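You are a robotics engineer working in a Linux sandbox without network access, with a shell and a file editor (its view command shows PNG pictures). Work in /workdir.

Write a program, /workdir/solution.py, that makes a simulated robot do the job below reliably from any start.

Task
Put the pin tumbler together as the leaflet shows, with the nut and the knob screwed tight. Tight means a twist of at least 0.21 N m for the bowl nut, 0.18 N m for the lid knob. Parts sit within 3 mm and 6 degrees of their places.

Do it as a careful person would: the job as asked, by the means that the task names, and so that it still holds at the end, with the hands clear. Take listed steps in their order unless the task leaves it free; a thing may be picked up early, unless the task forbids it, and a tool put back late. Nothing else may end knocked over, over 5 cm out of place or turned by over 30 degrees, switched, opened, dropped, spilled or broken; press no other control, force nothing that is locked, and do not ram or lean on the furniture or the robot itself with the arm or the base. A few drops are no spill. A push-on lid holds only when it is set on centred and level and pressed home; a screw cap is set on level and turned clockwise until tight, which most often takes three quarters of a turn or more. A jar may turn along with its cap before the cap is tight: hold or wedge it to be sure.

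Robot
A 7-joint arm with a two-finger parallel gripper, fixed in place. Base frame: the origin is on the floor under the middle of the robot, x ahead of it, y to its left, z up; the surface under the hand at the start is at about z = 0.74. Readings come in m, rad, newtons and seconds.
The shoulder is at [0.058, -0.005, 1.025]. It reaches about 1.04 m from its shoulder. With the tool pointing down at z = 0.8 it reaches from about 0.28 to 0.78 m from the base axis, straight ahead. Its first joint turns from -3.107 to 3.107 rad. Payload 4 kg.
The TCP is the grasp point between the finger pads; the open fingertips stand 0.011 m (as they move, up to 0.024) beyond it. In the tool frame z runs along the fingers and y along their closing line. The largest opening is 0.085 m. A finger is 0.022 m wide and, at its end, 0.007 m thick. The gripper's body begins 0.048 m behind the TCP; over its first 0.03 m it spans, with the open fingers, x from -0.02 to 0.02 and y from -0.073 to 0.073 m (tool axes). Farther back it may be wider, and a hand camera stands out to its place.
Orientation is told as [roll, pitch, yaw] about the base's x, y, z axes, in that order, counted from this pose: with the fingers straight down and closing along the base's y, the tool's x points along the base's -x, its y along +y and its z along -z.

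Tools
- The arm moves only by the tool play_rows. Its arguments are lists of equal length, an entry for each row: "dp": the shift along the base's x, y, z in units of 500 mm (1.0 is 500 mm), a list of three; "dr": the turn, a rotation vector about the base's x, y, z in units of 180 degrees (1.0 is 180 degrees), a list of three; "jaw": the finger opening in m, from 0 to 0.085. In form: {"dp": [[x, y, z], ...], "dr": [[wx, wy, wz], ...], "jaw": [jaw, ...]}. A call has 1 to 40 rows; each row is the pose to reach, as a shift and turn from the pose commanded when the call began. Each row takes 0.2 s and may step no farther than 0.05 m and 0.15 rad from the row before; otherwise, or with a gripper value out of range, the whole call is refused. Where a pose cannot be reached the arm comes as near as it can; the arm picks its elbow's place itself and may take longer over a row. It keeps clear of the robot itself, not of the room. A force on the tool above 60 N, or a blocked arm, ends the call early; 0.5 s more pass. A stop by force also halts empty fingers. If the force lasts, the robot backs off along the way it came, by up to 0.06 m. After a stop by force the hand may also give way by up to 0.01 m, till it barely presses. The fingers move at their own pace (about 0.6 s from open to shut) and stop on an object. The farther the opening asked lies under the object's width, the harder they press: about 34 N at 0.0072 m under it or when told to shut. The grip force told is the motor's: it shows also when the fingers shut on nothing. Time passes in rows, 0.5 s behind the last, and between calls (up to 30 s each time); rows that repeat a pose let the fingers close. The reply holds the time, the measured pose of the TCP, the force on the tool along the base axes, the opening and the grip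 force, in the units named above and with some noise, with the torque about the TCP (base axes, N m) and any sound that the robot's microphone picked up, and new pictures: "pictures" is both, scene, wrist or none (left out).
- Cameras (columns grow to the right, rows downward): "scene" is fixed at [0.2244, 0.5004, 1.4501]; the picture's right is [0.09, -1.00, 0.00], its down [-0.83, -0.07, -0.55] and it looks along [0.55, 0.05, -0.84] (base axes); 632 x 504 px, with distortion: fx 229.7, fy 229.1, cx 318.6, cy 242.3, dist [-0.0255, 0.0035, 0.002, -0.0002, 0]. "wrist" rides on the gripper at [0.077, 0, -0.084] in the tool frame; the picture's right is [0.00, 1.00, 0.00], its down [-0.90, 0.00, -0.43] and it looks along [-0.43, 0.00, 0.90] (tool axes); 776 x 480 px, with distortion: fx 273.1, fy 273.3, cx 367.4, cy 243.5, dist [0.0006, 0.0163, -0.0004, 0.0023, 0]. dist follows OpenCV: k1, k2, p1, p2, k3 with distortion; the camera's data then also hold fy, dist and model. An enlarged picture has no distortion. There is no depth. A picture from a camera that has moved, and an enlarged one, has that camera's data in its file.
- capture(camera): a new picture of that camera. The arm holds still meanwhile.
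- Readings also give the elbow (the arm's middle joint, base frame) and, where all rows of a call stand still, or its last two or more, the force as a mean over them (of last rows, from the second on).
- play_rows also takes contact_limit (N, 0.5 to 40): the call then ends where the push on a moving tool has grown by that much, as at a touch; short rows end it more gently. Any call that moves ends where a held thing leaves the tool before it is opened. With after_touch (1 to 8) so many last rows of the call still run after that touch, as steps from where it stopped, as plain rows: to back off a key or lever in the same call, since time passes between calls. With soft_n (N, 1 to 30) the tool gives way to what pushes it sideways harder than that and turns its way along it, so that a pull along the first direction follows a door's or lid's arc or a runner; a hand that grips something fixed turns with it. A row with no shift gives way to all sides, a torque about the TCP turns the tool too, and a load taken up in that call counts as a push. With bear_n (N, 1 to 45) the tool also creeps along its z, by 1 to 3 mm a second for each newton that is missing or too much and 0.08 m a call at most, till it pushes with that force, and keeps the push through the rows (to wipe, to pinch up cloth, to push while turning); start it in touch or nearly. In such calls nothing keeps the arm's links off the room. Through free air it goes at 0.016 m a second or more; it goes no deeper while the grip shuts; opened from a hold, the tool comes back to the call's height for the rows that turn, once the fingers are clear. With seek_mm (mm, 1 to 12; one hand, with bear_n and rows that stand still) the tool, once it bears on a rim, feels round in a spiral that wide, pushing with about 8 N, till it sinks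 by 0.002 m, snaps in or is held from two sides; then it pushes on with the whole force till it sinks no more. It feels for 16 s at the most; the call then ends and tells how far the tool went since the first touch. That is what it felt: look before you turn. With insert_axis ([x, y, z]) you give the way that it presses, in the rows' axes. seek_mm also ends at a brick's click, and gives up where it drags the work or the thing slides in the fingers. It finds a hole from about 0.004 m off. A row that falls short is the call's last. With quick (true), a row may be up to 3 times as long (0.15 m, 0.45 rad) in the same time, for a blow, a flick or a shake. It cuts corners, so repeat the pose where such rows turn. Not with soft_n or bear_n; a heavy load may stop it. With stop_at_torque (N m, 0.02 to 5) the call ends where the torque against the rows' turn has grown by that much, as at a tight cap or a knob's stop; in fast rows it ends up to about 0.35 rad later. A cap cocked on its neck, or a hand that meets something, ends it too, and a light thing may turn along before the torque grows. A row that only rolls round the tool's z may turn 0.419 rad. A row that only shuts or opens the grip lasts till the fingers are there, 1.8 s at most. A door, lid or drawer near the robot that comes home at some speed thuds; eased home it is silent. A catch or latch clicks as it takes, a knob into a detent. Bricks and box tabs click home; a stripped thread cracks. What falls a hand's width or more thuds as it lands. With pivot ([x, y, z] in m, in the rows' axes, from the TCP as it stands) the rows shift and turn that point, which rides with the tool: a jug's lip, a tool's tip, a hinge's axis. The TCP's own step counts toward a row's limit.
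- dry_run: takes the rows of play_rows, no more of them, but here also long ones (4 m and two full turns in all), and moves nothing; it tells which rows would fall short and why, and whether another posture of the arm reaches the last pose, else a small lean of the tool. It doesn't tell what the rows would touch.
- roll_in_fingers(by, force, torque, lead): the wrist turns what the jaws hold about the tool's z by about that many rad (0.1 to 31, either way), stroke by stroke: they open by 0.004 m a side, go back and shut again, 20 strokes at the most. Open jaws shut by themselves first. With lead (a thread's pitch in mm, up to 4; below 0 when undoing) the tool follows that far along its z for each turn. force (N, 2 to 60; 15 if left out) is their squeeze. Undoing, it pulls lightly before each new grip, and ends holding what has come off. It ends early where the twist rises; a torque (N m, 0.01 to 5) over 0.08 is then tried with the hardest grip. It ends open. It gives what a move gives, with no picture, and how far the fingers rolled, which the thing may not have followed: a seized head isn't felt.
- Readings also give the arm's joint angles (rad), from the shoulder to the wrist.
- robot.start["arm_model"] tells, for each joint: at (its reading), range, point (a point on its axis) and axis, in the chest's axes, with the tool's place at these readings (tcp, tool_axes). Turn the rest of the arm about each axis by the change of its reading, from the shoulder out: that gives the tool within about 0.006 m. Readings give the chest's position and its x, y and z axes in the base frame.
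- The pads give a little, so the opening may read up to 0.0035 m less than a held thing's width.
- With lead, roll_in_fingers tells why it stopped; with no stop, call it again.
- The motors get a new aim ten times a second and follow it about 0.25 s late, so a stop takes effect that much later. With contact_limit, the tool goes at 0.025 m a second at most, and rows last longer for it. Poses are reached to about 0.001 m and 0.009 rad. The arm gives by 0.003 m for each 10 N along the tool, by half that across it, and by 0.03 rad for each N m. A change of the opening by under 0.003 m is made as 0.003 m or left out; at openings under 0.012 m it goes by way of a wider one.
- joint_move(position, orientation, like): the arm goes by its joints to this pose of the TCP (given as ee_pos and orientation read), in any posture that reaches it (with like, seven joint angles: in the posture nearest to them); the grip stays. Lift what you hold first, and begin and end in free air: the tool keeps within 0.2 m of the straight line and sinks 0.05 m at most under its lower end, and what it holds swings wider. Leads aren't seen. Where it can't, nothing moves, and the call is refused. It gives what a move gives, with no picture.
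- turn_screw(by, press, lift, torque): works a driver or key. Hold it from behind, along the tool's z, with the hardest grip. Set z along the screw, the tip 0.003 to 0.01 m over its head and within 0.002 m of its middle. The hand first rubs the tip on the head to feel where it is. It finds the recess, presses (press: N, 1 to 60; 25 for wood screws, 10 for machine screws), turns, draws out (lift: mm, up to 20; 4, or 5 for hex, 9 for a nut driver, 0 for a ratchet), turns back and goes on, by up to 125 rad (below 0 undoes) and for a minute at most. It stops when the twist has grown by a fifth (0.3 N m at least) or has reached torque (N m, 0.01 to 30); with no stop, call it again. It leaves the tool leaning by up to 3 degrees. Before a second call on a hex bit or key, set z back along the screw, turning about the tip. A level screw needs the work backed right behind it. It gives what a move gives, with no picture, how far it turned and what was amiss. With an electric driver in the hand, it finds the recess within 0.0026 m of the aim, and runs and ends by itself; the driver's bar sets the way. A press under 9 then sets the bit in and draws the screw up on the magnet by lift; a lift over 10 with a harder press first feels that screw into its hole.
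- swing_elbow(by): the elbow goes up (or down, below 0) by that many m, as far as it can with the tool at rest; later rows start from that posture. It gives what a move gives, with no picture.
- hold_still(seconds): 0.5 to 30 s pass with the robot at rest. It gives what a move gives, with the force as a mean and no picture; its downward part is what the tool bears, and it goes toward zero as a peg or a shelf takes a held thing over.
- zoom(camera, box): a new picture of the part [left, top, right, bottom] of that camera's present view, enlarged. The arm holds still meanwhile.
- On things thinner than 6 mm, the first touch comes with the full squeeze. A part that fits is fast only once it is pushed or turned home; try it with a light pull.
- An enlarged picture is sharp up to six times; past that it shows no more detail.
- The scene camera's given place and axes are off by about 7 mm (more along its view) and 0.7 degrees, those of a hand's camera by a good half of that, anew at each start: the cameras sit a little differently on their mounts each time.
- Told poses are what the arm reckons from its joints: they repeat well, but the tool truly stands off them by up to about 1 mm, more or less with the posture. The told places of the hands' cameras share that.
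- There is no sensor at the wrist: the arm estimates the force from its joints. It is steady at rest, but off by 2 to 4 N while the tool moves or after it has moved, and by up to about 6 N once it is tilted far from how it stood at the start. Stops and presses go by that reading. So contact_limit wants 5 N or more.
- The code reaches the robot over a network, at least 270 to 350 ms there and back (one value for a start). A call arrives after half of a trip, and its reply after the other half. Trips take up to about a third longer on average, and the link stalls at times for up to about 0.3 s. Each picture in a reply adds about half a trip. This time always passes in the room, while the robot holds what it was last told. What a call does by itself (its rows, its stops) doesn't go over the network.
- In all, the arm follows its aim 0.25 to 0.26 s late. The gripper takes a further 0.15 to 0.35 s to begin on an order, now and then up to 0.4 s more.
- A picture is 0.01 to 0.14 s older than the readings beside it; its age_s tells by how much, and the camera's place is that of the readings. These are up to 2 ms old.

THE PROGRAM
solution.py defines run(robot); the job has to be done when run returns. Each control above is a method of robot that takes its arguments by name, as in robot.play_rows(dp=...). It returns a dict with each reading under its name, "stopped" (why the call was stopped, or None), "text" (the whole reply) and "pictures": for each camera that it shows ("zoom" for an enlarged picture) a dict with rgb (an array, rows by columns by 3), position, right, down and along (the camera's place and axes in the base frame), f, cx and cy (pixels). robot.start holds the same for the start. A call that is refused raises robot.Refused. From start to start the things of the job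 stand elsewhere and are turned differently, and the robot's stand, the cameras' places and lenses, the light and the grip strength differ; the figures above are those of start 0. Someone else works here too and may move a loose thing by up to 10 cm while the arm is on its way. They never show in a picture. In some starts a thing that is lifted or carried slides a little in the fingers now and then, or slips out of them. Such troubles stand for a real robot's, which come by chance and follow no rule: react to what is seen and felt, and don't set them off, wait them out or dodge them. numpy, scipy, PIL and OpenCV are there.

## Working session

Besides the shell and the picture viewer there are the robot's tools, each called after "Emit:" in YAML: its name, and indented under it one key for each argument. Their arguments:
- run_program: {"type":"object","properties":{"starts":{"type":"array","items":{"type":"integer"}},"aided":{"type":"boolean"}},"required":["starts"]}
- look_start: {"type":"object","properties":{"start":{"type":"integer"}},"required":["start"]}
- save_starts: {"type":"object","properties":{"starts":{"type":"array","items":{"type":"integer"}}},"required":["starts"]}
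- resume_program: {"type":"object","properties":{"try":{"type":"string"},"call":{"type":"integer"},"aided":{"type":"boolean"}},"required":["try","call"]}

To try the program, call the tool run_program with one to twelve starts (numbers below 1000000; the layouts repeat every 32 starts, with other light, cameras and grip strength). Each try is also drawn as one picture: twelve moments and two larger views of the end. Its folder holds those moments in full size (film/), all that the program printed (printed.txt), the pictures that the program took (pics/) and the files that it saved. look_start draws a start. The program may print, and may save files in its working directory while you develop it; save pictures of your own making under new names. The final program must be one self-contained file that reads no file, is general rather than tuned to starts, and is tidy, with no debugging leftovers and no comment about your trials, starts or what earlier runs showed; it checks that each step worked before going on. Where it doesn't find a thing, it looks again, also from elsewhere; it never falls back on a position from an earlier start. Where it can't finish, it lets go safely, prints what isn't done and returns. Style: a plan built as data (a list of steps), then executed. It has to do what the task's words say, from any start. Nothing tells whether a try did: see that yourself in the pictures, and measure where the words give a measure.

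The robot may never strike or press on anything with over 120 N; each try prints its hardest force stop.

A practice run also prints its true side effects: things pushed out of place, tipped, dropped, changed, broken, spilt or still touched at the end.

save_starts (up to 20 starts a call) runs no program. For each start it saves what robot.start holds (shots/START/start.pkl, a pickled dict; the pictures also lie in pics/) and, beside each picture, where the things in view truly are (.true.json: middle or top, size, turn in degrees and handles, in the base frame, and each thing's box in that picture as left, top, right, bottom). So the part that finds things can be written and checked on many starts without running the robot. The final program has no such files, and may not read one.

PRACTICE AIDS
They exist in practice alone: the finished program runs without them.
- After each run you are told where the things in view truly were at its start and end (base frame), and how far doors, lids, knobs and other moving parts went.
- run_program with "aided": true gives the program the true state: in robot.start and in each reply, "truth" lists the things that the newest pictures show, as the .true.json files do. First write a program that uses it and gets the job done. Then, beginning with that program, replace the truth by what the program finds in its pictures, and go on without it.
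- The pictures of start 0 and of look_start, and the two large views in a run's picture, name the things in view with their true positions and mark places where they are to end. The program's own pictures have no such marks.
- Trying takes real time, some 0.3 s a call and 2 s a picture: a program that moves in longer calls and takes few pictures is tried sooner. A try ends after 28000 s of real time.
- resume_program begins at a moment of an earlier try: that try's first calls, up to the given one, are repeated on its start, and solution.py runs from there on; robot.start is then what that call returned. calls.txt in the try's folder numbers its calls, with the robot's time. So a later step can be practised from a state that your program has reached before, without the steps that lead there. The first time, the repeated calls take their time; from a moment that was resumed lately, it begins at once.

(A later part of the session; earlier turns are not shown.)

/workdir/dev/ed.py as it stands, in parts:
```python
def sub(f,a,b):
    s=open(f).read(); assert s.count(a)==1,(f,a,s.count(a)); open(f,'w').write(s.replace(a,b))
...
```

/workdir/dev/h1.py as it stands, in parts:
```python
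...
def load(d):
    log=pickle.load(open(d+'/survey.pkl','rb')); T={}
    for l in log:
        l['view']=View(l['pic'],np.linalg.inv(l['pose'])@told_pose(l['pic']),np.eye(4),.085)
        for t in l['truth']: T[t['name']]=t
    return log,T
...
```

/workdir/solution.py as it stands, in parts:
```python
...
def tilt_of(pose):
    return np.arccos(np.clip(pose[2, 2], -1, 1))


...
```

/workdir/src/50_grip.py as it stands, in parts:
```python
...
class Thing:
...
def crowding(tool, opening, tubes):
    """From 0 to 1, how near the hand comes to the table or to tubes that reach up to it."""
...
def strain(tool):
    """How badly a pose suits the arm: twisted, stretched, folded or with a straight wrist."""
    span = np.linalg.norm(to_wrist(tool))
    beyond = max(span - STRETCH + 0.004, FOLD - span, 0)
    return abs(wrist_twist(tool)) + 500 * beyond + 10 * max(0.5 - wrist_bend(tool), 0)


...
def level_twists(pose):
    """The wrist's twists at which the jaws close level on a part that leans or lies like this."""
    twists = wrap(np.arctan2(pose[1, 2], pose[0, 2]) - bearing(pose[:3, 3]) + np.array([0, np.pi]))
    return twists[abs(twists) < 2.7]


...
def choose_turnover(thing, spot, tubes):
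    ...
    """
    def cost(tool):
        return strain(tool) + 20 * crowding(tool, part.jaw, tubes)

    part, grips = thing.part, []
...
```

```bash
cd /workdir; cat dev/log.py dev/extra_drop.py dev/s4.py dev/off.py dev/ed.py dev/pic.py dev/mont.py
```

```text
# ======================= dev logging
import time as _time, pickle
np.set_printoptions(precision=1,suppress=True,linewidth=220)
LOG=open('log.txt','w'); STATE={}
def say(*a):
    r=STATE['arm'].reply if 'arm' in STATE else {}
    print('%6.1f'%r.get('time_s',0),*a,file=LOG); LOG.flush()
def fmt(p):
    return 'None' if p is None else '%s yaw %.0f tilt %.1f'%(p[:3,3]*1000,np.degrees(yaw_of(p)),np.degrees(tilt_of(p)))
_note=Arm.note
def note(self,reply,aim=None):
    STATE['arm']=self
    if reply['time_s']>STATE.get('cap',1300): raise SystemError('time cap')
    before=getattr(self,'pose',None); r=_note(self,reply,aim)
    extra=[l for l in reply['text'].split('\n') if not any(l.startswith(k) for k in ('time_s','ee_pos','orientation','wrist_force','torque','opening','grip_force','joint','elbow','chest','mean force'))]
    miss='' if aim is None else 'miss %s %.1f'%(step_between(aim,self.pose)[0]*1000,np.degrees(np.linalg.norm(step_between(aim,self.pose)[1])))
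    say('   arm',(self.position*1000).round(1),'lean %.0f tw %.1f'%(np.degrees(np.pi-tilt_of(self.pose)),wrist_twist(self.pose)),'F',reply['wrist_force'],'Tz %.2f'%reply['torque'][2],'op %.1f'%(self.opening*1000),'q',np.array(reply['joint angles'])[[2,4,5,6]],miss,' | '.join(e[:110] for e in extra))
    return r
Arm.note=note
_fit=fit
def fit(views,*a,**k):
    r=_fit(views,*a,**k); STATE['q']=r[1]; STATE.setdefault('qs',[]).append(round(float(r[1]),2)) if len(a)<4 else 0; return r
_view_of=Eye.view_of
def view_of(self,picture):
    STATE['pics']=STATE.get('pics',-1)+1; return _view_of(self,picture)
Eye.view_of=view_of
_measure=Eye.measure
def measure(self,part,guess,*a,**k):
    STATE['qs']=[]; p=_measure(self,part,guess,*a,**k)
    say(' measure #%d'%STATE['pics'],part.name,'q %.2f'%max(STATE['qs']),fmt(p),'off',None if p is None else (p-guess)[:3,3]*1000,truth_of(part,guess)); return p
Eye.measure=measure
_mh=Eye.measure_held
def measure_held(self,part,held,*a,**k):
    STATE['qs']=[]; h=_mh(self,part,held,*a,**k)
    say(' held #%d'%STATE['pics'],part.name,'q %.2f'%max(STATE['qs']),None if h is None else '%s change(tool) %s %s'%(fmt(self.arm.pose@h),step_between(held,h)[0]*1000,np.degrees(step_between(held,h)[1])),truth_of(part,self.arm.pose@held)); return h
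Eye.measure_held=measure_held
_sr=Job.search_round
def search_round(self,thing,point):
    STATE['qs']=[]; say(' SEARCH #%d'%(STATE['pics']+2),thing.part.name,'at',point*1000)
    for p in _sr(self,thing,point):
        say(' SIGHT',thing.part.name,'q %.2f'%STATE['q'],fmt(p),'mid',carry(p,UP*thing.part.height/2)*1000,truth_of(thing.part,p)); yield p
_ct=choose_turnover
def choose_turnover(thing,spot,tubes):
    g,h,goal=_ct(thing,spot,tubes); say(' TURNOVER grip',fmt(g),'crowd %.2f strain %.1f'%(crowding(g,thing.part.jaw,tubes),strain(g)),'goal',fmt(goal),'crowd %.2f strain %.1f'%(crowding(goal@np.linalg.inv(h),thing.part.jaw,tubes),strain(goal@np.linalg.inv(h)))); return g,h,goal
Job.search_round=search_round
_cal=Eye.calibrate
def calibrate(self,views,base):
    p=_cal(self,views,base); say(' calibrated q %.2f'%STATE['q'],fmt(p),self.correction[:3,3]*1000,np.degrees(turn_vector(self.correction[:3,:3]))); say('CORR',self.correction.round(6).tolist(),self.mount.round(6).tolist()); return p
Eye.calibrate=calibrate
_attempt=attempt
def attempt(job,step):
    STATE['job']=job; say('STEP',title(step)); return _attempt(job,step)
_T=Trouble.__init__
def _ti(self,*a): _T(self,*a); say('TROUBLE',*a)
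Trouble.__init__=_ti

TRUE={'base':'tumbler base','board':'spring board','motor deck':'motor deck','bowl':'tumbler bowl','lid':'tumbler lid','lid knob':'lid knob','spring':'coil spring','washer':'thick washer','bowl nut':'bowl nut'}
SEEN={}
def truth_of(part,p):
    c=[t for t in STATE.get('truth',[]) if t['name']==TRUE[part.name]]
    if not c: return ''
    t=min(c,key=lambda t:np.linalg.norm(np.array(t['centre'])-p[:3,3]))
    return 'TRUE %s foot %.0f yaw %.0f tilt %.0f'%((np.array(t['centre'][:2])*1000).round().astype(int),t['foot_top_z'][0]*1000,t['yaw'],t['tilt'])
def dropper(f):
    def g(**k):
        n=STATE.get('drop')
        if n is not None and STATE['job'].load is not None:
            if n<len(k['jaw']):
                w=STATE['job'].load.part.jaw; k['jaw']=k['jaw'][:n]+[w]*(len(k['jaw'])-n); STATE['drop']=None; STATE['arm'].jaw=w; say('DROP at row',n,'of',len(k['jaw']))
                if len(k['jaw'])>n+4:
                    for key in('dp','dr','jaw'): k[key]=k[key][:n+4]
                r=dict(f(**k)); r['stopped']=r['stopped'] or 'dropped'; return r
            STATE['drop']=n-len(k['jaw'])
        return f(**k)
    return g
class Spy:
    def __init__(s,r): s.r=r
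    def __getattr__(s,n):
        f=getattr(s.r,n)
        if n=='play_rows': return dropper(f)
        if n not in('zoom','capture'): return f
        def g(**k):
            r=f(**k); STATE['truth']=r.get('truth',[])
            for t in STATE['truth']:
                if t['name']=='coil spring': continue
                o=SEEN.get(t['name'])
                if o is not None and np.linalg.norm(np.array(o['centre'])-t['centre'])>.004 and t['foot_top_z'][0]<.76: say('MOVED',t['name'],o['centre'],o['yaw'],'->',t['centre'],t['yaw'],'tilt',t['tilt'])
                SEEN[t['name']]=t
            return r
        return g
_run0=run
def run(robot):
    _run0(Spy(robot)); say('END')
    if 'EXTRA' in globals(): EXTRA(robot,STATE['job'])



STATE['cap']=1700
_att2=attempt
def attempt(job,step):
    if 'rng' not in STATE: STATE['rng']=np.random.default_rng(int(job.arm.robot.start['ee_pos'][0]*1e4)+SEED)
    STATE['drop']=int(STATE['rng'].integers(*ROWS)) if step[0] is Job.put and (ONLY is None or step[1].split()[0] in ONLY) else None
    return _att2(job,step)
SEED=1; ROWS=(4,19); ONLY=None
exec(open('dev/off.py').read())
def job_for(s):
    T=json.load(open(glob.glob(f'shots/{s}/**/*scene*.true.json',recursive=True)[0])); T=T if isinstance(T,list) else T['things']
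    P={'tumbler base':BASE,'spring board':BOARD,'motor deck':DECK,'tumbler bowl':BOWL,'tumbler lid':LID,'lid knob':KNOB,'coil spring':SPRING,'thick washer':WASHER,'bowl nut':NUT}
    j=Job.__new__(Job); j.things={i:Thing(P[t['name']],pose=upright(*t['centre'][:2],t['foot_top_z'][0],np.radians(t['yaw']))) for i,t in enumerate(T) if t['name'] in P}
    return j
for s,c,dr in ((7,[.684,.359],4),(7,[.611,.237],4),(1,[.545,.302],125),(13,[.55,.242],75),(2,[.469,.243],69),(4,[.6,.084],112)):
    j=job_for(s); th=Thing(SPRING); z=j.floor_under(th,c)
    th.pose=upright(*c,z,np.radians(dr))@nudge([-.019,0,.0095,0,np.pi/2,0]); t=time.time()
    spot=j.free_spot(th); tubes=j.tubes(th); g,h,goal=choose_turnover(th,spot,tubes); r=goal@np.linalg.inv(h)
    print(s,'grip',fmt(g),'tw %.1f crowd %.2f strain %.1f'%(wrist_twist(g),crowding(g,.035,tubes),strain(g)),'| goal',fmt(goal),'tool',fmt(r),'tw %.1f crowd %.2f strain %.1f'%(wrist_twist(r),crowding(r,.035,tubes),strain(r)),'gap %.0f'%((np.hypot(tubes[:,0]-spot[0],tubes[:,1]-spot[1])-tubes[:,3]).min()*1000),'%.1f s'%(time.time()-t))
import glob,pickle,time,sys,json,re
from PIL import Image
exec(''.join(open(f).read() for f in sorted(glob.glob('src/[1-6]*.py'))))
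np.set_printoptions(precision=2,suppress=True,linewidth=200)
NOM=np.array([[0,-0.9026,-0.4305,0.0767],[1,0,0,0],[0,-0.4305,0.9026,-0.0847],[0,0,0,1.]])
class Run:
    def __init__(s,d):
        s.d=d; s.fs=sorted(f for f in glob.glob(d+'/pics/*.png') if 'scene' not in f); s.log=open(d+'/log.txt').read().split('\n')
        s.corr,s.mount=np.eye(4),NOM
        for l in s.log:
            if 'CORR' in l:
                a,b=l.split('CORR ')[1].split(']] [['); s.corr=np.array(eval(a+']]')); s.mount=np.array(eval('[['+b))
    def view(s,n,opening=.085,corr=None):
        f=s.fs[n]; c=json.load(open(f.replace('.png','.json'))); c['rgb']=np.array(Image.open(f).convert('RGB'))
        return View(c,s.mount,s.corr if corr is None else corr,opening)
def draw(v,o,p,k=1,crop=None):
    im=cv2.resize(v.rgb,None,fx=k,fy=k,interpolation=cv2.INTER_CUBIC); px=o.seen_in(v,p)[1]
    for q in px: cv2.circle(im,tuple(int(x) for x in np.rint((q+.5)*k-.5)),1,(255,0,255),-1)
    if crop:
        c=((px.min(0)+px.max(0))/2*k).astype(int); im=np.pad(im,((crop[1],crop[1]),(crop[0],crop[0]),(0,0)))[c[1]+crop[1]//2:c[1]+crop[1]//2+crop[1],c[0]+crop[0]//2:c[0]+crop[0]//2+crop[0]]
    return im
def sheet(tiles,cols,f='pics/a.png'):
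    tiles=list(tiles)
    while len(tiles)%cols: tiles.append(tiles[0]*0)
    Image.fromarray(np.vstack([np.hstack(tiles[i:i+cols]) for i in range(0,len(tiles),cols)])).save(f)
def fmt(p):
    return 'None' if p is None else '%s yaw %.1f tilt %.1f'%(p[:3,3]*1000,np.degrees(yaw_of(p)),np.degrees(tilt_of(p)))
def sub(f,a,b):
    s=open(f).read(); assert s.count(a)==1,(f,a,s.count(a)); open(f,'w').write(s.replace(a,b))
def between(f,a,b,new):
    s=open(f).read(); i=s.index(a); j=s.index(b,i) if b else len(s); open(f,'w').write(s[:i]+new+s[j:])
# usage: pic.py rundir n1 n2 ...  -> files of the n-th wrist/zoom pictures
import sys,glob
fs=sorted(f for f in glob.glob(sys.argv[1]+'/pics/*.png') if 'scene' not in f)
print(' '.join(fs[int(n)] for n in sys.argv[2:]))
import sys
from PIL import Image
out=sys.argv[1]; cols=int(sys.argv[2]); sc=float(sys.argv[3]); fs=sys.argv[4:]
from PIL import ImageDraw
ims=[Image.open(f).convert('RGB') for f in fs]
ims=[i.resize((int(i.width*sc),int(i.height*sc)),Image.LANCZOS) for i in ims]
W=max(i.width for i in ims); H=max(i.height for i in ims)
m=Image.new('RGB',(W*cols,H*((len(ims)+cols-1)//cols)))
for k,i in enumerate(ims):
    ImageDraw.Draw(i).text((3,3),fs[k].split('/')[-1],fill=(255,255,0))
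    m.paste(i,((k%cols)*W,(k//cols)*H))
m.save(out)
```

View /workdir/start0/pics/000_scene.png

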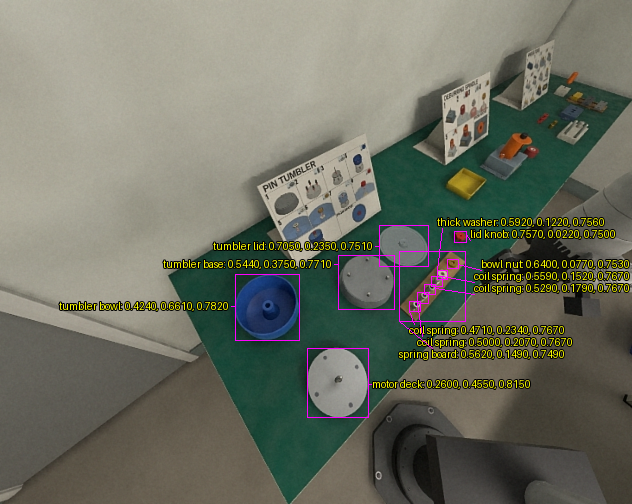

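```bash
cd /workdir; python3 dev/s4.py; ls shots; python3 - <<'E'
import json,glob
for s in (7,1):
    f=glob.glob(f'shots/{s}/**/*scene*.true.json',recursive=True)[0]
    T=json.load(open(f)); T=T if isinstance(T,list) else T['things']
    for t in T: print(s,t['name'],t['centre'],t.get('foot_top_z'))
E
```

```text
7 grip [692.98 359.52 765.82] yaw 0.0 tilt 180.0 tw 2.7 crowd 0.27 strain 5.5 | goal [658.72 142.58 749.5 ] yaw -165.2 tilt 90.0 tool [632.11 133.87 765.82] yaw 0.0 tilt 180.0 tw 0.1 crowd 0.00 strain 0.1 gap 70 0.1 s
7 grip [595.04 236.06 763.8 ] yaw -176.6 tilt 120.0 tw -0.4 crowd 1.00 strain 0.4 | goal [640.67 136.67 740.  ] yaw 57.3 tilt 0.0 tool [647.67 149.14 774.99] yaw -119.3 tilt 150.0 tw 0.8 crowd 0.00 strain 0.8 gap 70 0.0 s
1 grip [554.91 288.8  768.49] yaw 126.9 tilt 150.0 tw -1.5 crowd 0.00 strain 1.5 | goal [487.67 440.33 740.  ] yaw 103.1 tilt 0.0 tool [475.46 425.78 775.5 ] yaw -130.0 tilt 120.0 tw 0.1 crowd 0.00 strain 0.1 gap 130 0.1 s
13 grip [550.49 244.06 768.08] yaw -103.5 tilt 165.0 tw 0.9 crowd 0.05 strain 0.9 | goal [489.5  581.64 749.5 ] yaw -27.7 tilt 90.0 tool [478.39 568.93 768.08] yaw -131.2 tilt 165.0 tw -0.1 crowd 0.00 strain 0.1 gap 91 0.1 s
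2 grip [474.52 258.55 768.49] yaw -109.5 tilt 150.0 tw 0.7 crowd 0.00 strain 0.7 | goal [444.33 417.   740.  ] yaw 0.0 tilt 0.0 tool [437.98 399.1  775.5 ] yaw -109.5 tilt 120.0 tw 0.4 crowd 0.00 strain 0.4 gap 175 0.1 s
4 grip [606.69  68.92 776.49] yaw 113.9 tilt 150.0 tw -1.3 crowd 1.00 strain 1.3 | goal [535.67 326.   740.  ] yaw 80.2 tilt 0.0 tool [517.25 321.36 775.5 ] yaw -165.9 tilt 120.0 tw -0.4 crowd 0.00 strain 0.4 gap 146 0.1 s
0
1
10
11
12
13
14
15
2
3
4
5
6
7
8
9
7 coil spring [0.545, 0.131, 0.767] [0.748, 0.786]
7 coil spring [0.57, 0.1, 0.767] [0.748, 0.786]
7 coil spring [0.595, 0.069, 0.767] [0.748, 0.786]
7 coil spring [0.621, 0.038, 0.767] [0.748, 0.786]
7 motor deck [0.315, 0.401, 0.815] [0.74, 0.891]
7 tumbler bowl [0.443, 0.555, 0.782] [0.74, 0.824]
7 thick washer [0.649, 0.003, 0.756] [0.754, 0.759]
7 tumbler lid [0.789, 0.188, 0.751] [0.74, 0.762]
7 bowl nut [0.69, -0.047, 0.753] [0.748, 0.759]
7 lid knob [0.917, 0.056, 0.75] [0.74, 0.76]
7 tumbler base [0.58, 0.339, 0.771] [0.74, 0.803]
1 coil spring [0.458, 0.219, 0.767] [0.748, 0.786]
1 coil spring [0.484, 0.188, 0.767] [0.748, 0.786]
1 coil spring [0.511, 0.158, 0.767] [0.748, 0.786]
1 coil spring [0.537, 0.128, 0.767] [0.748, 0.786]
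1 motor deck [0.238, 0.517, 0.815] [0.74, 0.891]
1 tumbler bowl [0.316, 0.743, 0.782] [0.74, 0.824]
1 thick washer [0.566, 0.094, 0.756] [0.754, 0.759]
1 tumbler lid [0.689, 0.359, 0.751] [0.74, 0.762]
1 bowl nut [0.609, 0.045, 0.753] [0.748, 0.759]
1 lid knob [0.593, 0.183, 0.75] [0.74, 0.76]
1 spring board [0.54, 0.124, 0.749] [0.74, 0.759]
```

```bash
cd /workdir; python3 - <<'E'
exec(open('dev/ed.py').read())
sub('src/50_grip.py','return twists[abs(twists) < 2.7]','return twists[abs(twists) < 2.5]')
sub('src/50_grip.py','''    def cost(tool):
        return strain(tool) + 20 * crowding(tool, part.jaw, tubes)
''','''    def cost(tool):
        return strain(tool) + 20 * crowding(tool, part.jaw, tubes) * (1 + np.pi - tilt_of(tool))
''')
E
python3 dev/s4.py
sed -i 's/^SEED=.*/SEED=2; ROWS=(4,19); ONLY=("motor","bowl","washer","nut","lid")/' dev/extra_drop.py
cat src/*.py dev/log.py dev/extra_drop.py > solution.py; cd /tmp && python3 -c "
exec(open('/workdir/solution.py').read()); print('ok')"
```

```text
7 grip [689.99 359.35 765.82] yaw 0.0 tilt 180.0 tw -0.5 crowd 0.51 strain 2.0 | goal [659.04 141.51 749.5 ] yaw 11.5 tilt 90.0 tool [646.47 138.2  765.82] yaw -170.5 tilt 180.0 tw 0.0 crowd 0.00 strain 0.0 gap 70 0.0 s
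7 grip [616.99 237.35 765.82] yaw 0.0 tilt 180.0 tw -0.3 crowd 1.00 strain 0.3 | goal [659.03 141.53 749.5 ] yaw 11.5 tilt 90.0 tool [646.47 138.2  765.82] yaw 0.0 tilt 180.0 tw 0.0 crowd 0.00 strain 0.0 gap 70 0.0 s
1 grip [554.91 288.8  768.49] yaw 126.9 tilt 150.0 tw -1.5 crowd 0.00 strain 1.5 | goal [487.67 440.33 740.  ] yaw 103.1 tilt 0.0 tool [475.46 425.78 775.5 ] yaw -130.0 tilt 120.0 tw 0.1 crowd 0.00 strain 0.1 gap 130 0.1 s
13 grip [550.49 244.06 768.08] yaw -103.5 tilt 165.0 tw 0.9 crowd 0.05 strain 0.9 | goal [489.5  581.64 749.5 ] yaw -27.7 tilt 90.0 tool [478.39 568.93 768.08] yaw -131.2 tilt 165.0 tw -0.1 crowd 0.00 strain 0.1 gap 91 0.1 s
2 grip [474.52 258.55 768.49] yaw -109.5 tilt 150.0 tw 0.7 crowd 0.00 strain 0.7 | goal [444.33 417.   740.  ] yaw 0.0 tilt 0.0 tool [437.98 399.1  775.5 ] yaw -109.5 tilt 120.0 tw 0.4 crowd 0.00 strain 0.4 gap 175 0.1 s
4 grip [602.43  78.52 773.82] yaw 0.0 tilt 180.0 tw -1.3 crowd 1.00 strain 1.3 | goal [550.83 337.45 749.5 ] yaw 103.1 tilt 90.0 tool [540.45 329.62 765.82] yaw 180.0 tilt 180.0 tw 0.0 crowd 0.00 strain 0.0 gap 146 0.1 s
ok
```

Emit:
run_program:
  starts: [1,3,5,12]
  aided: true

```text
start 1: the program ran to its end; ended at 1185 s after 396 calls; force stops 0; side effects: vt bowl was dropped, not set down; vt lid was dropped, not set down; vt nut was dropped, not set down; picture: runs/018_start1/film.png
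truly, at the start (base frame, m): coil spring middle [0.458, 0.219, 0.767], turned -49.0 degrees; coil spring middle [0.484, 0.188, 0.767], turned -49.0 degrees; coil spring middle [0.511, 0.158, 0.767], turned -49.0 degrees; coil spring middle [0.537, 0.128, 0.767], turned -49.0 degrees; motor deck middle [0.238, 0.517, 0.815], turned -24.0 degrees; tumbler bowl middle [0.316, 0.743, 0.782], turned -131.0 degrees; thick washer middle [0.566, 0.094, 0.756], turned -49.0 degrees; tumbler lid middle [0.689, 0.359, 0.751], turned -62.0 degrees; bowl nut middle [0.609, 0.045, 0.753], turned -49.0 degrees; lid knob middle [0.593, 0.183, 0.75], turned -115.0 degrees; spring board middle [0.54, 0.124, 0.749], turned -49.0 degrees
truly, at the end (base frame, m): coil spring middle [0.533, 0.446, 0.809], turned 45.0 degrees; coil spring middle [0.414, 0.446, 0.809], turned 50.0 degrees; coil spring middle [0.474, 0.386, 0.809], turned 44.0 degrees; motor deck middle [0.473, 0.446, 0.875], turned -44.0 degrees; tumbler bowl middle [0.474, 0.446, 0.874], turned -108.0 degrees; thick washer middle [0.473, 0.445, 0.896], turned -28.0 degrees; tumbler lid middle [0.474, 0.446, 0.921], turned -32.0 degrees; bowl nut middle [0.473, 0.446, 0.904], turned -17.0 degrees; lid knob middle [0.473, 0.446, 0.942], turned -114.0 degrees; spring board middle [0.54, 0.124, 0.749], turned -49.0 degrees
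the motor deck has slipped out of the fingers over its place
put bowl: the bowl has slipped out of the fingers
put washer: the washer has slipped out of the fingers
put nut: the bowl nut has slipped out of the fingers
put lid: the lid has slipped out of the fingers
put lid: the lid does not keep its place in the fingers
put lid knob: the lid knob has slipped out of the fingers
The pin tumbler is put together.

start 3: the program ran to its end; ended at 1530 s after 542 calls; force stops 0; side effects: none; picture: runs/018_start3/film.png
truly, at the start (base frame, m): coil spring middle [0.402, 0.229, 0.767], turned -44.0 degrees; coil spring middle [0.431, 0.201, 0.767], turned -44.0 degrees; coil spring middle [0.459, 0.174, 0.767], turned -44.0 degrees; coil spring middle [0.488, 0.146, 0.767], turned -44.0 degrees; motor deck middle [0.155, 0.52, 0.815], turned 36.0 degrees; tumbler bowl middle [0.347, 0.784, 0.782], turned -40.0 degrees; thick washer middle [0.52, 0.114, 0.756], turned -44.0 degrees; tumbler lid middle [0.642, 0.248, 0.751], turned 16.0 degrees; bowl nut middle [0.567, 0.069, 0.753], turned -44.0 degrees; lid knob middle [0.769, 0.094, 0.75], turned -85.0 degrees; tumbler base middle [0.438, 0.41, 0.771], turned -45.0 degrees
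truly, at the end (base frame, m): coil spring middle [0.498, 0.411, 0.809], turned 46.0 degrees; coil spring middle [0.439, 0.351, 0.809], turned 41.0 degrees; motor deck middle [0.438, 0.41, 0.875], turned 46.0 degrees; tumbler bowl middle [0.438, 0.409, 0.874], turned -72.0 degrees; thick washer middle [0.439, 0.41, 0.896], turned 39.0 degrees; tumbler lid middle [0.439, 0.41, 0.921], turned 37.0 degrees; bowl nut middle [0.438, 0.41, 0.904], turned 123.0 degrees; lid knob middle [0.438, 0.41, 0.942], turned 33.0 degrees; spring board middle [0.491, 0.142, 0.749], turned -44.0 degrees; tumbler base middle [0.438, 0.41, 0.771], turned -45.0 degrees
put motor deck: the motor deck has slipped out of the fingers
put bowl: the bowl has slipped out of the fingers
put washer: the washer has slipped out of the fingers
put nut: the bowl nut has slipped out of the fingers
put lid: the lid has slipped out of the fingers
put lid knob: the lid knob has slipped out of the fingers
put lid knob: the lid knob is out of reach
put lid knob: the lid knob is out of reach
put lid knob: the lid knob is out of reach
put lid knob: the lid knob is nowhere to be seen
put lid knob: the lid knob does not show where it should be
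put lid knob: the lid knob is nowhere to be seen
Not done: put lid knob, tighten lid knob

start 5: the program crashed; ended at 1703 s after 472 calls; force stops 0; side effects: none; picture: runs/018_start5/film.png
truly, at the start (base frame, m): coil spring middle [0.452, 0.276, 0.767], turned -53.0 degrees; coil spring middle [0.476, 0.244, 0.767], turned -53.0 degrees; coil spring middle [0.5, 0.213, 0.767], turned -53.0 degrees; coil spring middle [0.525, 0.181, 0.767], turned -53.0 degrees; motor deck middle [0.259, 0.48, 0.815], turned 170.0 degrees; tumbler bowl middle [0.398, 0.766, 0.782], turned -4.0 degrees; thick washer middle [0.552, 0.145, 0.756], turned -53.0 degrees; tumbler lid middle [0.697, 0.274, 0.751], turned -125.0 degrees; bowl nut middle [0.591, 0.093, 0.753], turned -53.0 degrees; lid knob middle [0.718, 0.09, 0.75], turned 72.0 degrees; spring board middle [0.528, 0.177, 0.749], turned -53.0 degrees; tumbler base middle [0.509, 0.41, 0.771], turned -45.0 degrees
truly, at the end (base frame, m): coil spring middle [0.568, 0.41, 0.809], turned -130.0 degrees; coil spring middle [0.508, 0.351, 0.809], turned 41.0 degrees; motor deck middle [0.509, 0.41, 0.875], turned 134.0 degrees; tumbler bowl middle [0.509, 0.411, 0.874], turned -3.0 degrees; thick washer middle [0.509, 0.411, 0.896], turned 147.0 degrees; tumbler lid middle [0.682, 0.239, 0.751], turned -162.0 degrees; bowl nut middle [0.509, 0.41, 0.904], turned -16.0 degrees; lid knob middle [0.718, 0.09, 0.75], turned 72.0 degrees; leaflet middle [0.802, 0.552, 0.873], turned -39.0 degrees; tumbler base middle [0.509, 0.41, 0.771], turned -45.0 degrees; spring board middle [0.528, 0.177, 0.749], turned -53.0 degrees
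module>
  File "solution.py", line 1557, in run
    _run0(Spy(robot)); say('END')
    ~~~~~^^^^^^^^^^^^
  File "solution.py", line 1458, in run
    if not attempt(job, step):
           ~~~~~~~^^^^^^^^^^^
  File "solution.py", line 1567, in attempt
    return _att2(job,step)
  File "solution.py", line 1516, in attempt
    STATE['job']=job; say('STEP',title(step)); return _attempt(job,step)
                                                      ~~~~~~~~^^^^^^^^^^
  File "solution.py", line 1448, in attempt
    action(job, *[job.things[name] for name in details[:1]], *details[1:])
    ~~~~~~^^^^^^^^^^^^^^^^^^^^^^^^^^^^^^^^^^^^^^^^^^^^^^^^^^^^^^^^^^^^^^^^
  File "solution.py", line 1329, in put
    self.pick(thing, self.seat_pose(seat, seat.entry))
    ~~~~~~~~~^^^^^^^^^^^^^^^^^^^^^^^^^^^^^^^^^^^^^^^^^
  File "solution.py", line 1254, in pick
    self.grasp(thing, self.approach(thing, goal))
                      ~~~~~~~~~~~~~^^^^^^^^^^^^^
  File "solution.py", line 1241, in approach
    for thing.pose in self.whereabouts(thing):
                      ~~~~~~~~~~~~~~~~^^^^^^^
  File "solution.py", line 1149, in whereabouts
    yield from self.search_round(thing, point)
  File "solution.py", line 1504, in search_round
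    for p in _sr(self,thing,point):
             ~~~^^^^^^^^^^^^^^^^^^
  File "solution.py", line 1122, in search_round
    self.hover(self.lookout(point - 0.05 * ahead + side * np.cross(UP, ahead)))
    ~~~~~~~~~~^^^^^^^^^^^^^^^^^^^^^^^^^^^^^^^^^^^^^^^^^^^^^^^^^^^^^^^^^^^^^^^^^
  File "solution.py", line 1058, in hover
    self.travel(goal, jaw)
    ~~~~~~~~~~~^^^^^^^^^^^
  File "solution.py", line 1055, in travel
    self.go(*route[1:], pace=0.8 if self.load else 1.0)
    ~~~~~~~^^^^^^^^^^^^^^^^^^^^^^^^^^^^^^^^^^^^^^^^^^^^
  File "solution.py", line 1021, in go
    stopped = self.arm.follow(*goals, **options)["stopped"]
              ~~~~~~~~~~~~~~~^^^^^^^^^^^^^^^^^^^
  File "solution.py", line 228, in follow
    if self.play(*zip(*steps), **options)["stopped"]:
       ~~~~~~~~~^^^^^^^^^^^^^^^^^^^^^^^^^
  File "solution.py", line 209, in play
    return self.note(reply, stepped(self.aim, shifts[-1], turns[-1]))
           ~~~~~~~~~^^^^^^^^^^^^^^^^^^^^^^^^^^^^^^^^^^^^^^^^^^^^^^^^^
  File "solution.py", line 1477, in note
    if reply['time_s']>STATE.get('cap',1300): raise SystemError('time cap')
                                              ^^^^^^^^^^^^^^^^^^^^^^^^^^^^^
SystemError: time cap

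start 12: the program ran to its end; ended at 756 s after 276 calls; force stops 0; side effects: none; picture: runs/018_start12/film.png
truly, at the start (base frame, m): coil spring middle [0.52, 0.239, 0.767], turned -39.0 degrees; coil spring middle [0.551, 0.213, 0.767], turned -39.0 degrees; coil spring middle [0.582, 0.188, 0.767], turned -39.0 degrees; coil spring middle [0.613, 0.163, 0.767], turned -39.0 degrees; motor deck middle [0.311, 0.469, 0.815], turned 121.0 degrees; tumbler bowl middle [0.486, 0.62, 0.782], turned -86.0 degrees; thick washer middle [0.648, 0.135, 0.756], turned -39.0 degrees; tumbler lid middle [0.833, 0.276, 0.751], turned -52.0 degrees; bowl nut middle [0.699, 0.094, 0.753], turned -39.0 degrees; lid knob middle [0.843, 0.069, 0.75], turned 0.0 degrees; tumbler base middle [0.615, 0.375, 0.771], turned -45.0 degrees; spring board middle [0.617, 0.16, 0.749], turned -39.0 degrees
truly, at the end (base frame, m): coil spring middle [0.615, 0.434, 0.809], turned 46.0 degrees; coil spring middle [0.556, 0.375, 0.809], turned 35.0 degrees; coil spring middle [0.615, 0.315, 0.809], turned 35.0 degrees; motor deck middle [0.615, 0.374, 0.875], turned 135.0 degrees; tumbler bowl middle [0.615, 0.374, 0.874], turned -111.0 degrees; thick washer middle [0.594, 0.333, 0.839], turned 12.0 degrees; tumbler lid middle [0.833, 0.276, 0.751], turned -52.0 degrees; bowl nut middle [0.699, 0.094, 0.753], turned -39.0 degrees; lid knob middle [0.843, 0.069, 0.75], turned 0.0 degrees; spring board middle [0.617, 0.16, 0.749], turned -39.0 degrees; tumbler base middle [0.615, 0.375, 0.771], turned -45.0 degrees
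put motor deck: the motor deck has slipped out of the fingers
put bowl: the bowl has slipped out of the fingers
put bowl: the bowl has slipped out of the fingers
put washer: the washer has slipped out of the fingers
put washer: the fingers do not get round the washer
put washer: the arm was held up: stopped in row 5: the arm was blocked (hand on something outside); the commanded pose is now the measured one
put washer: the fingers do not get round the washer
put washer: the fingers do not get round the washer
put washer: the fingers do not get round the washer
put washer: the fingers do not get round the washer
Not done: put washer, put nut, tighten nut, put lid, put lid knob, tighten lid knob
```

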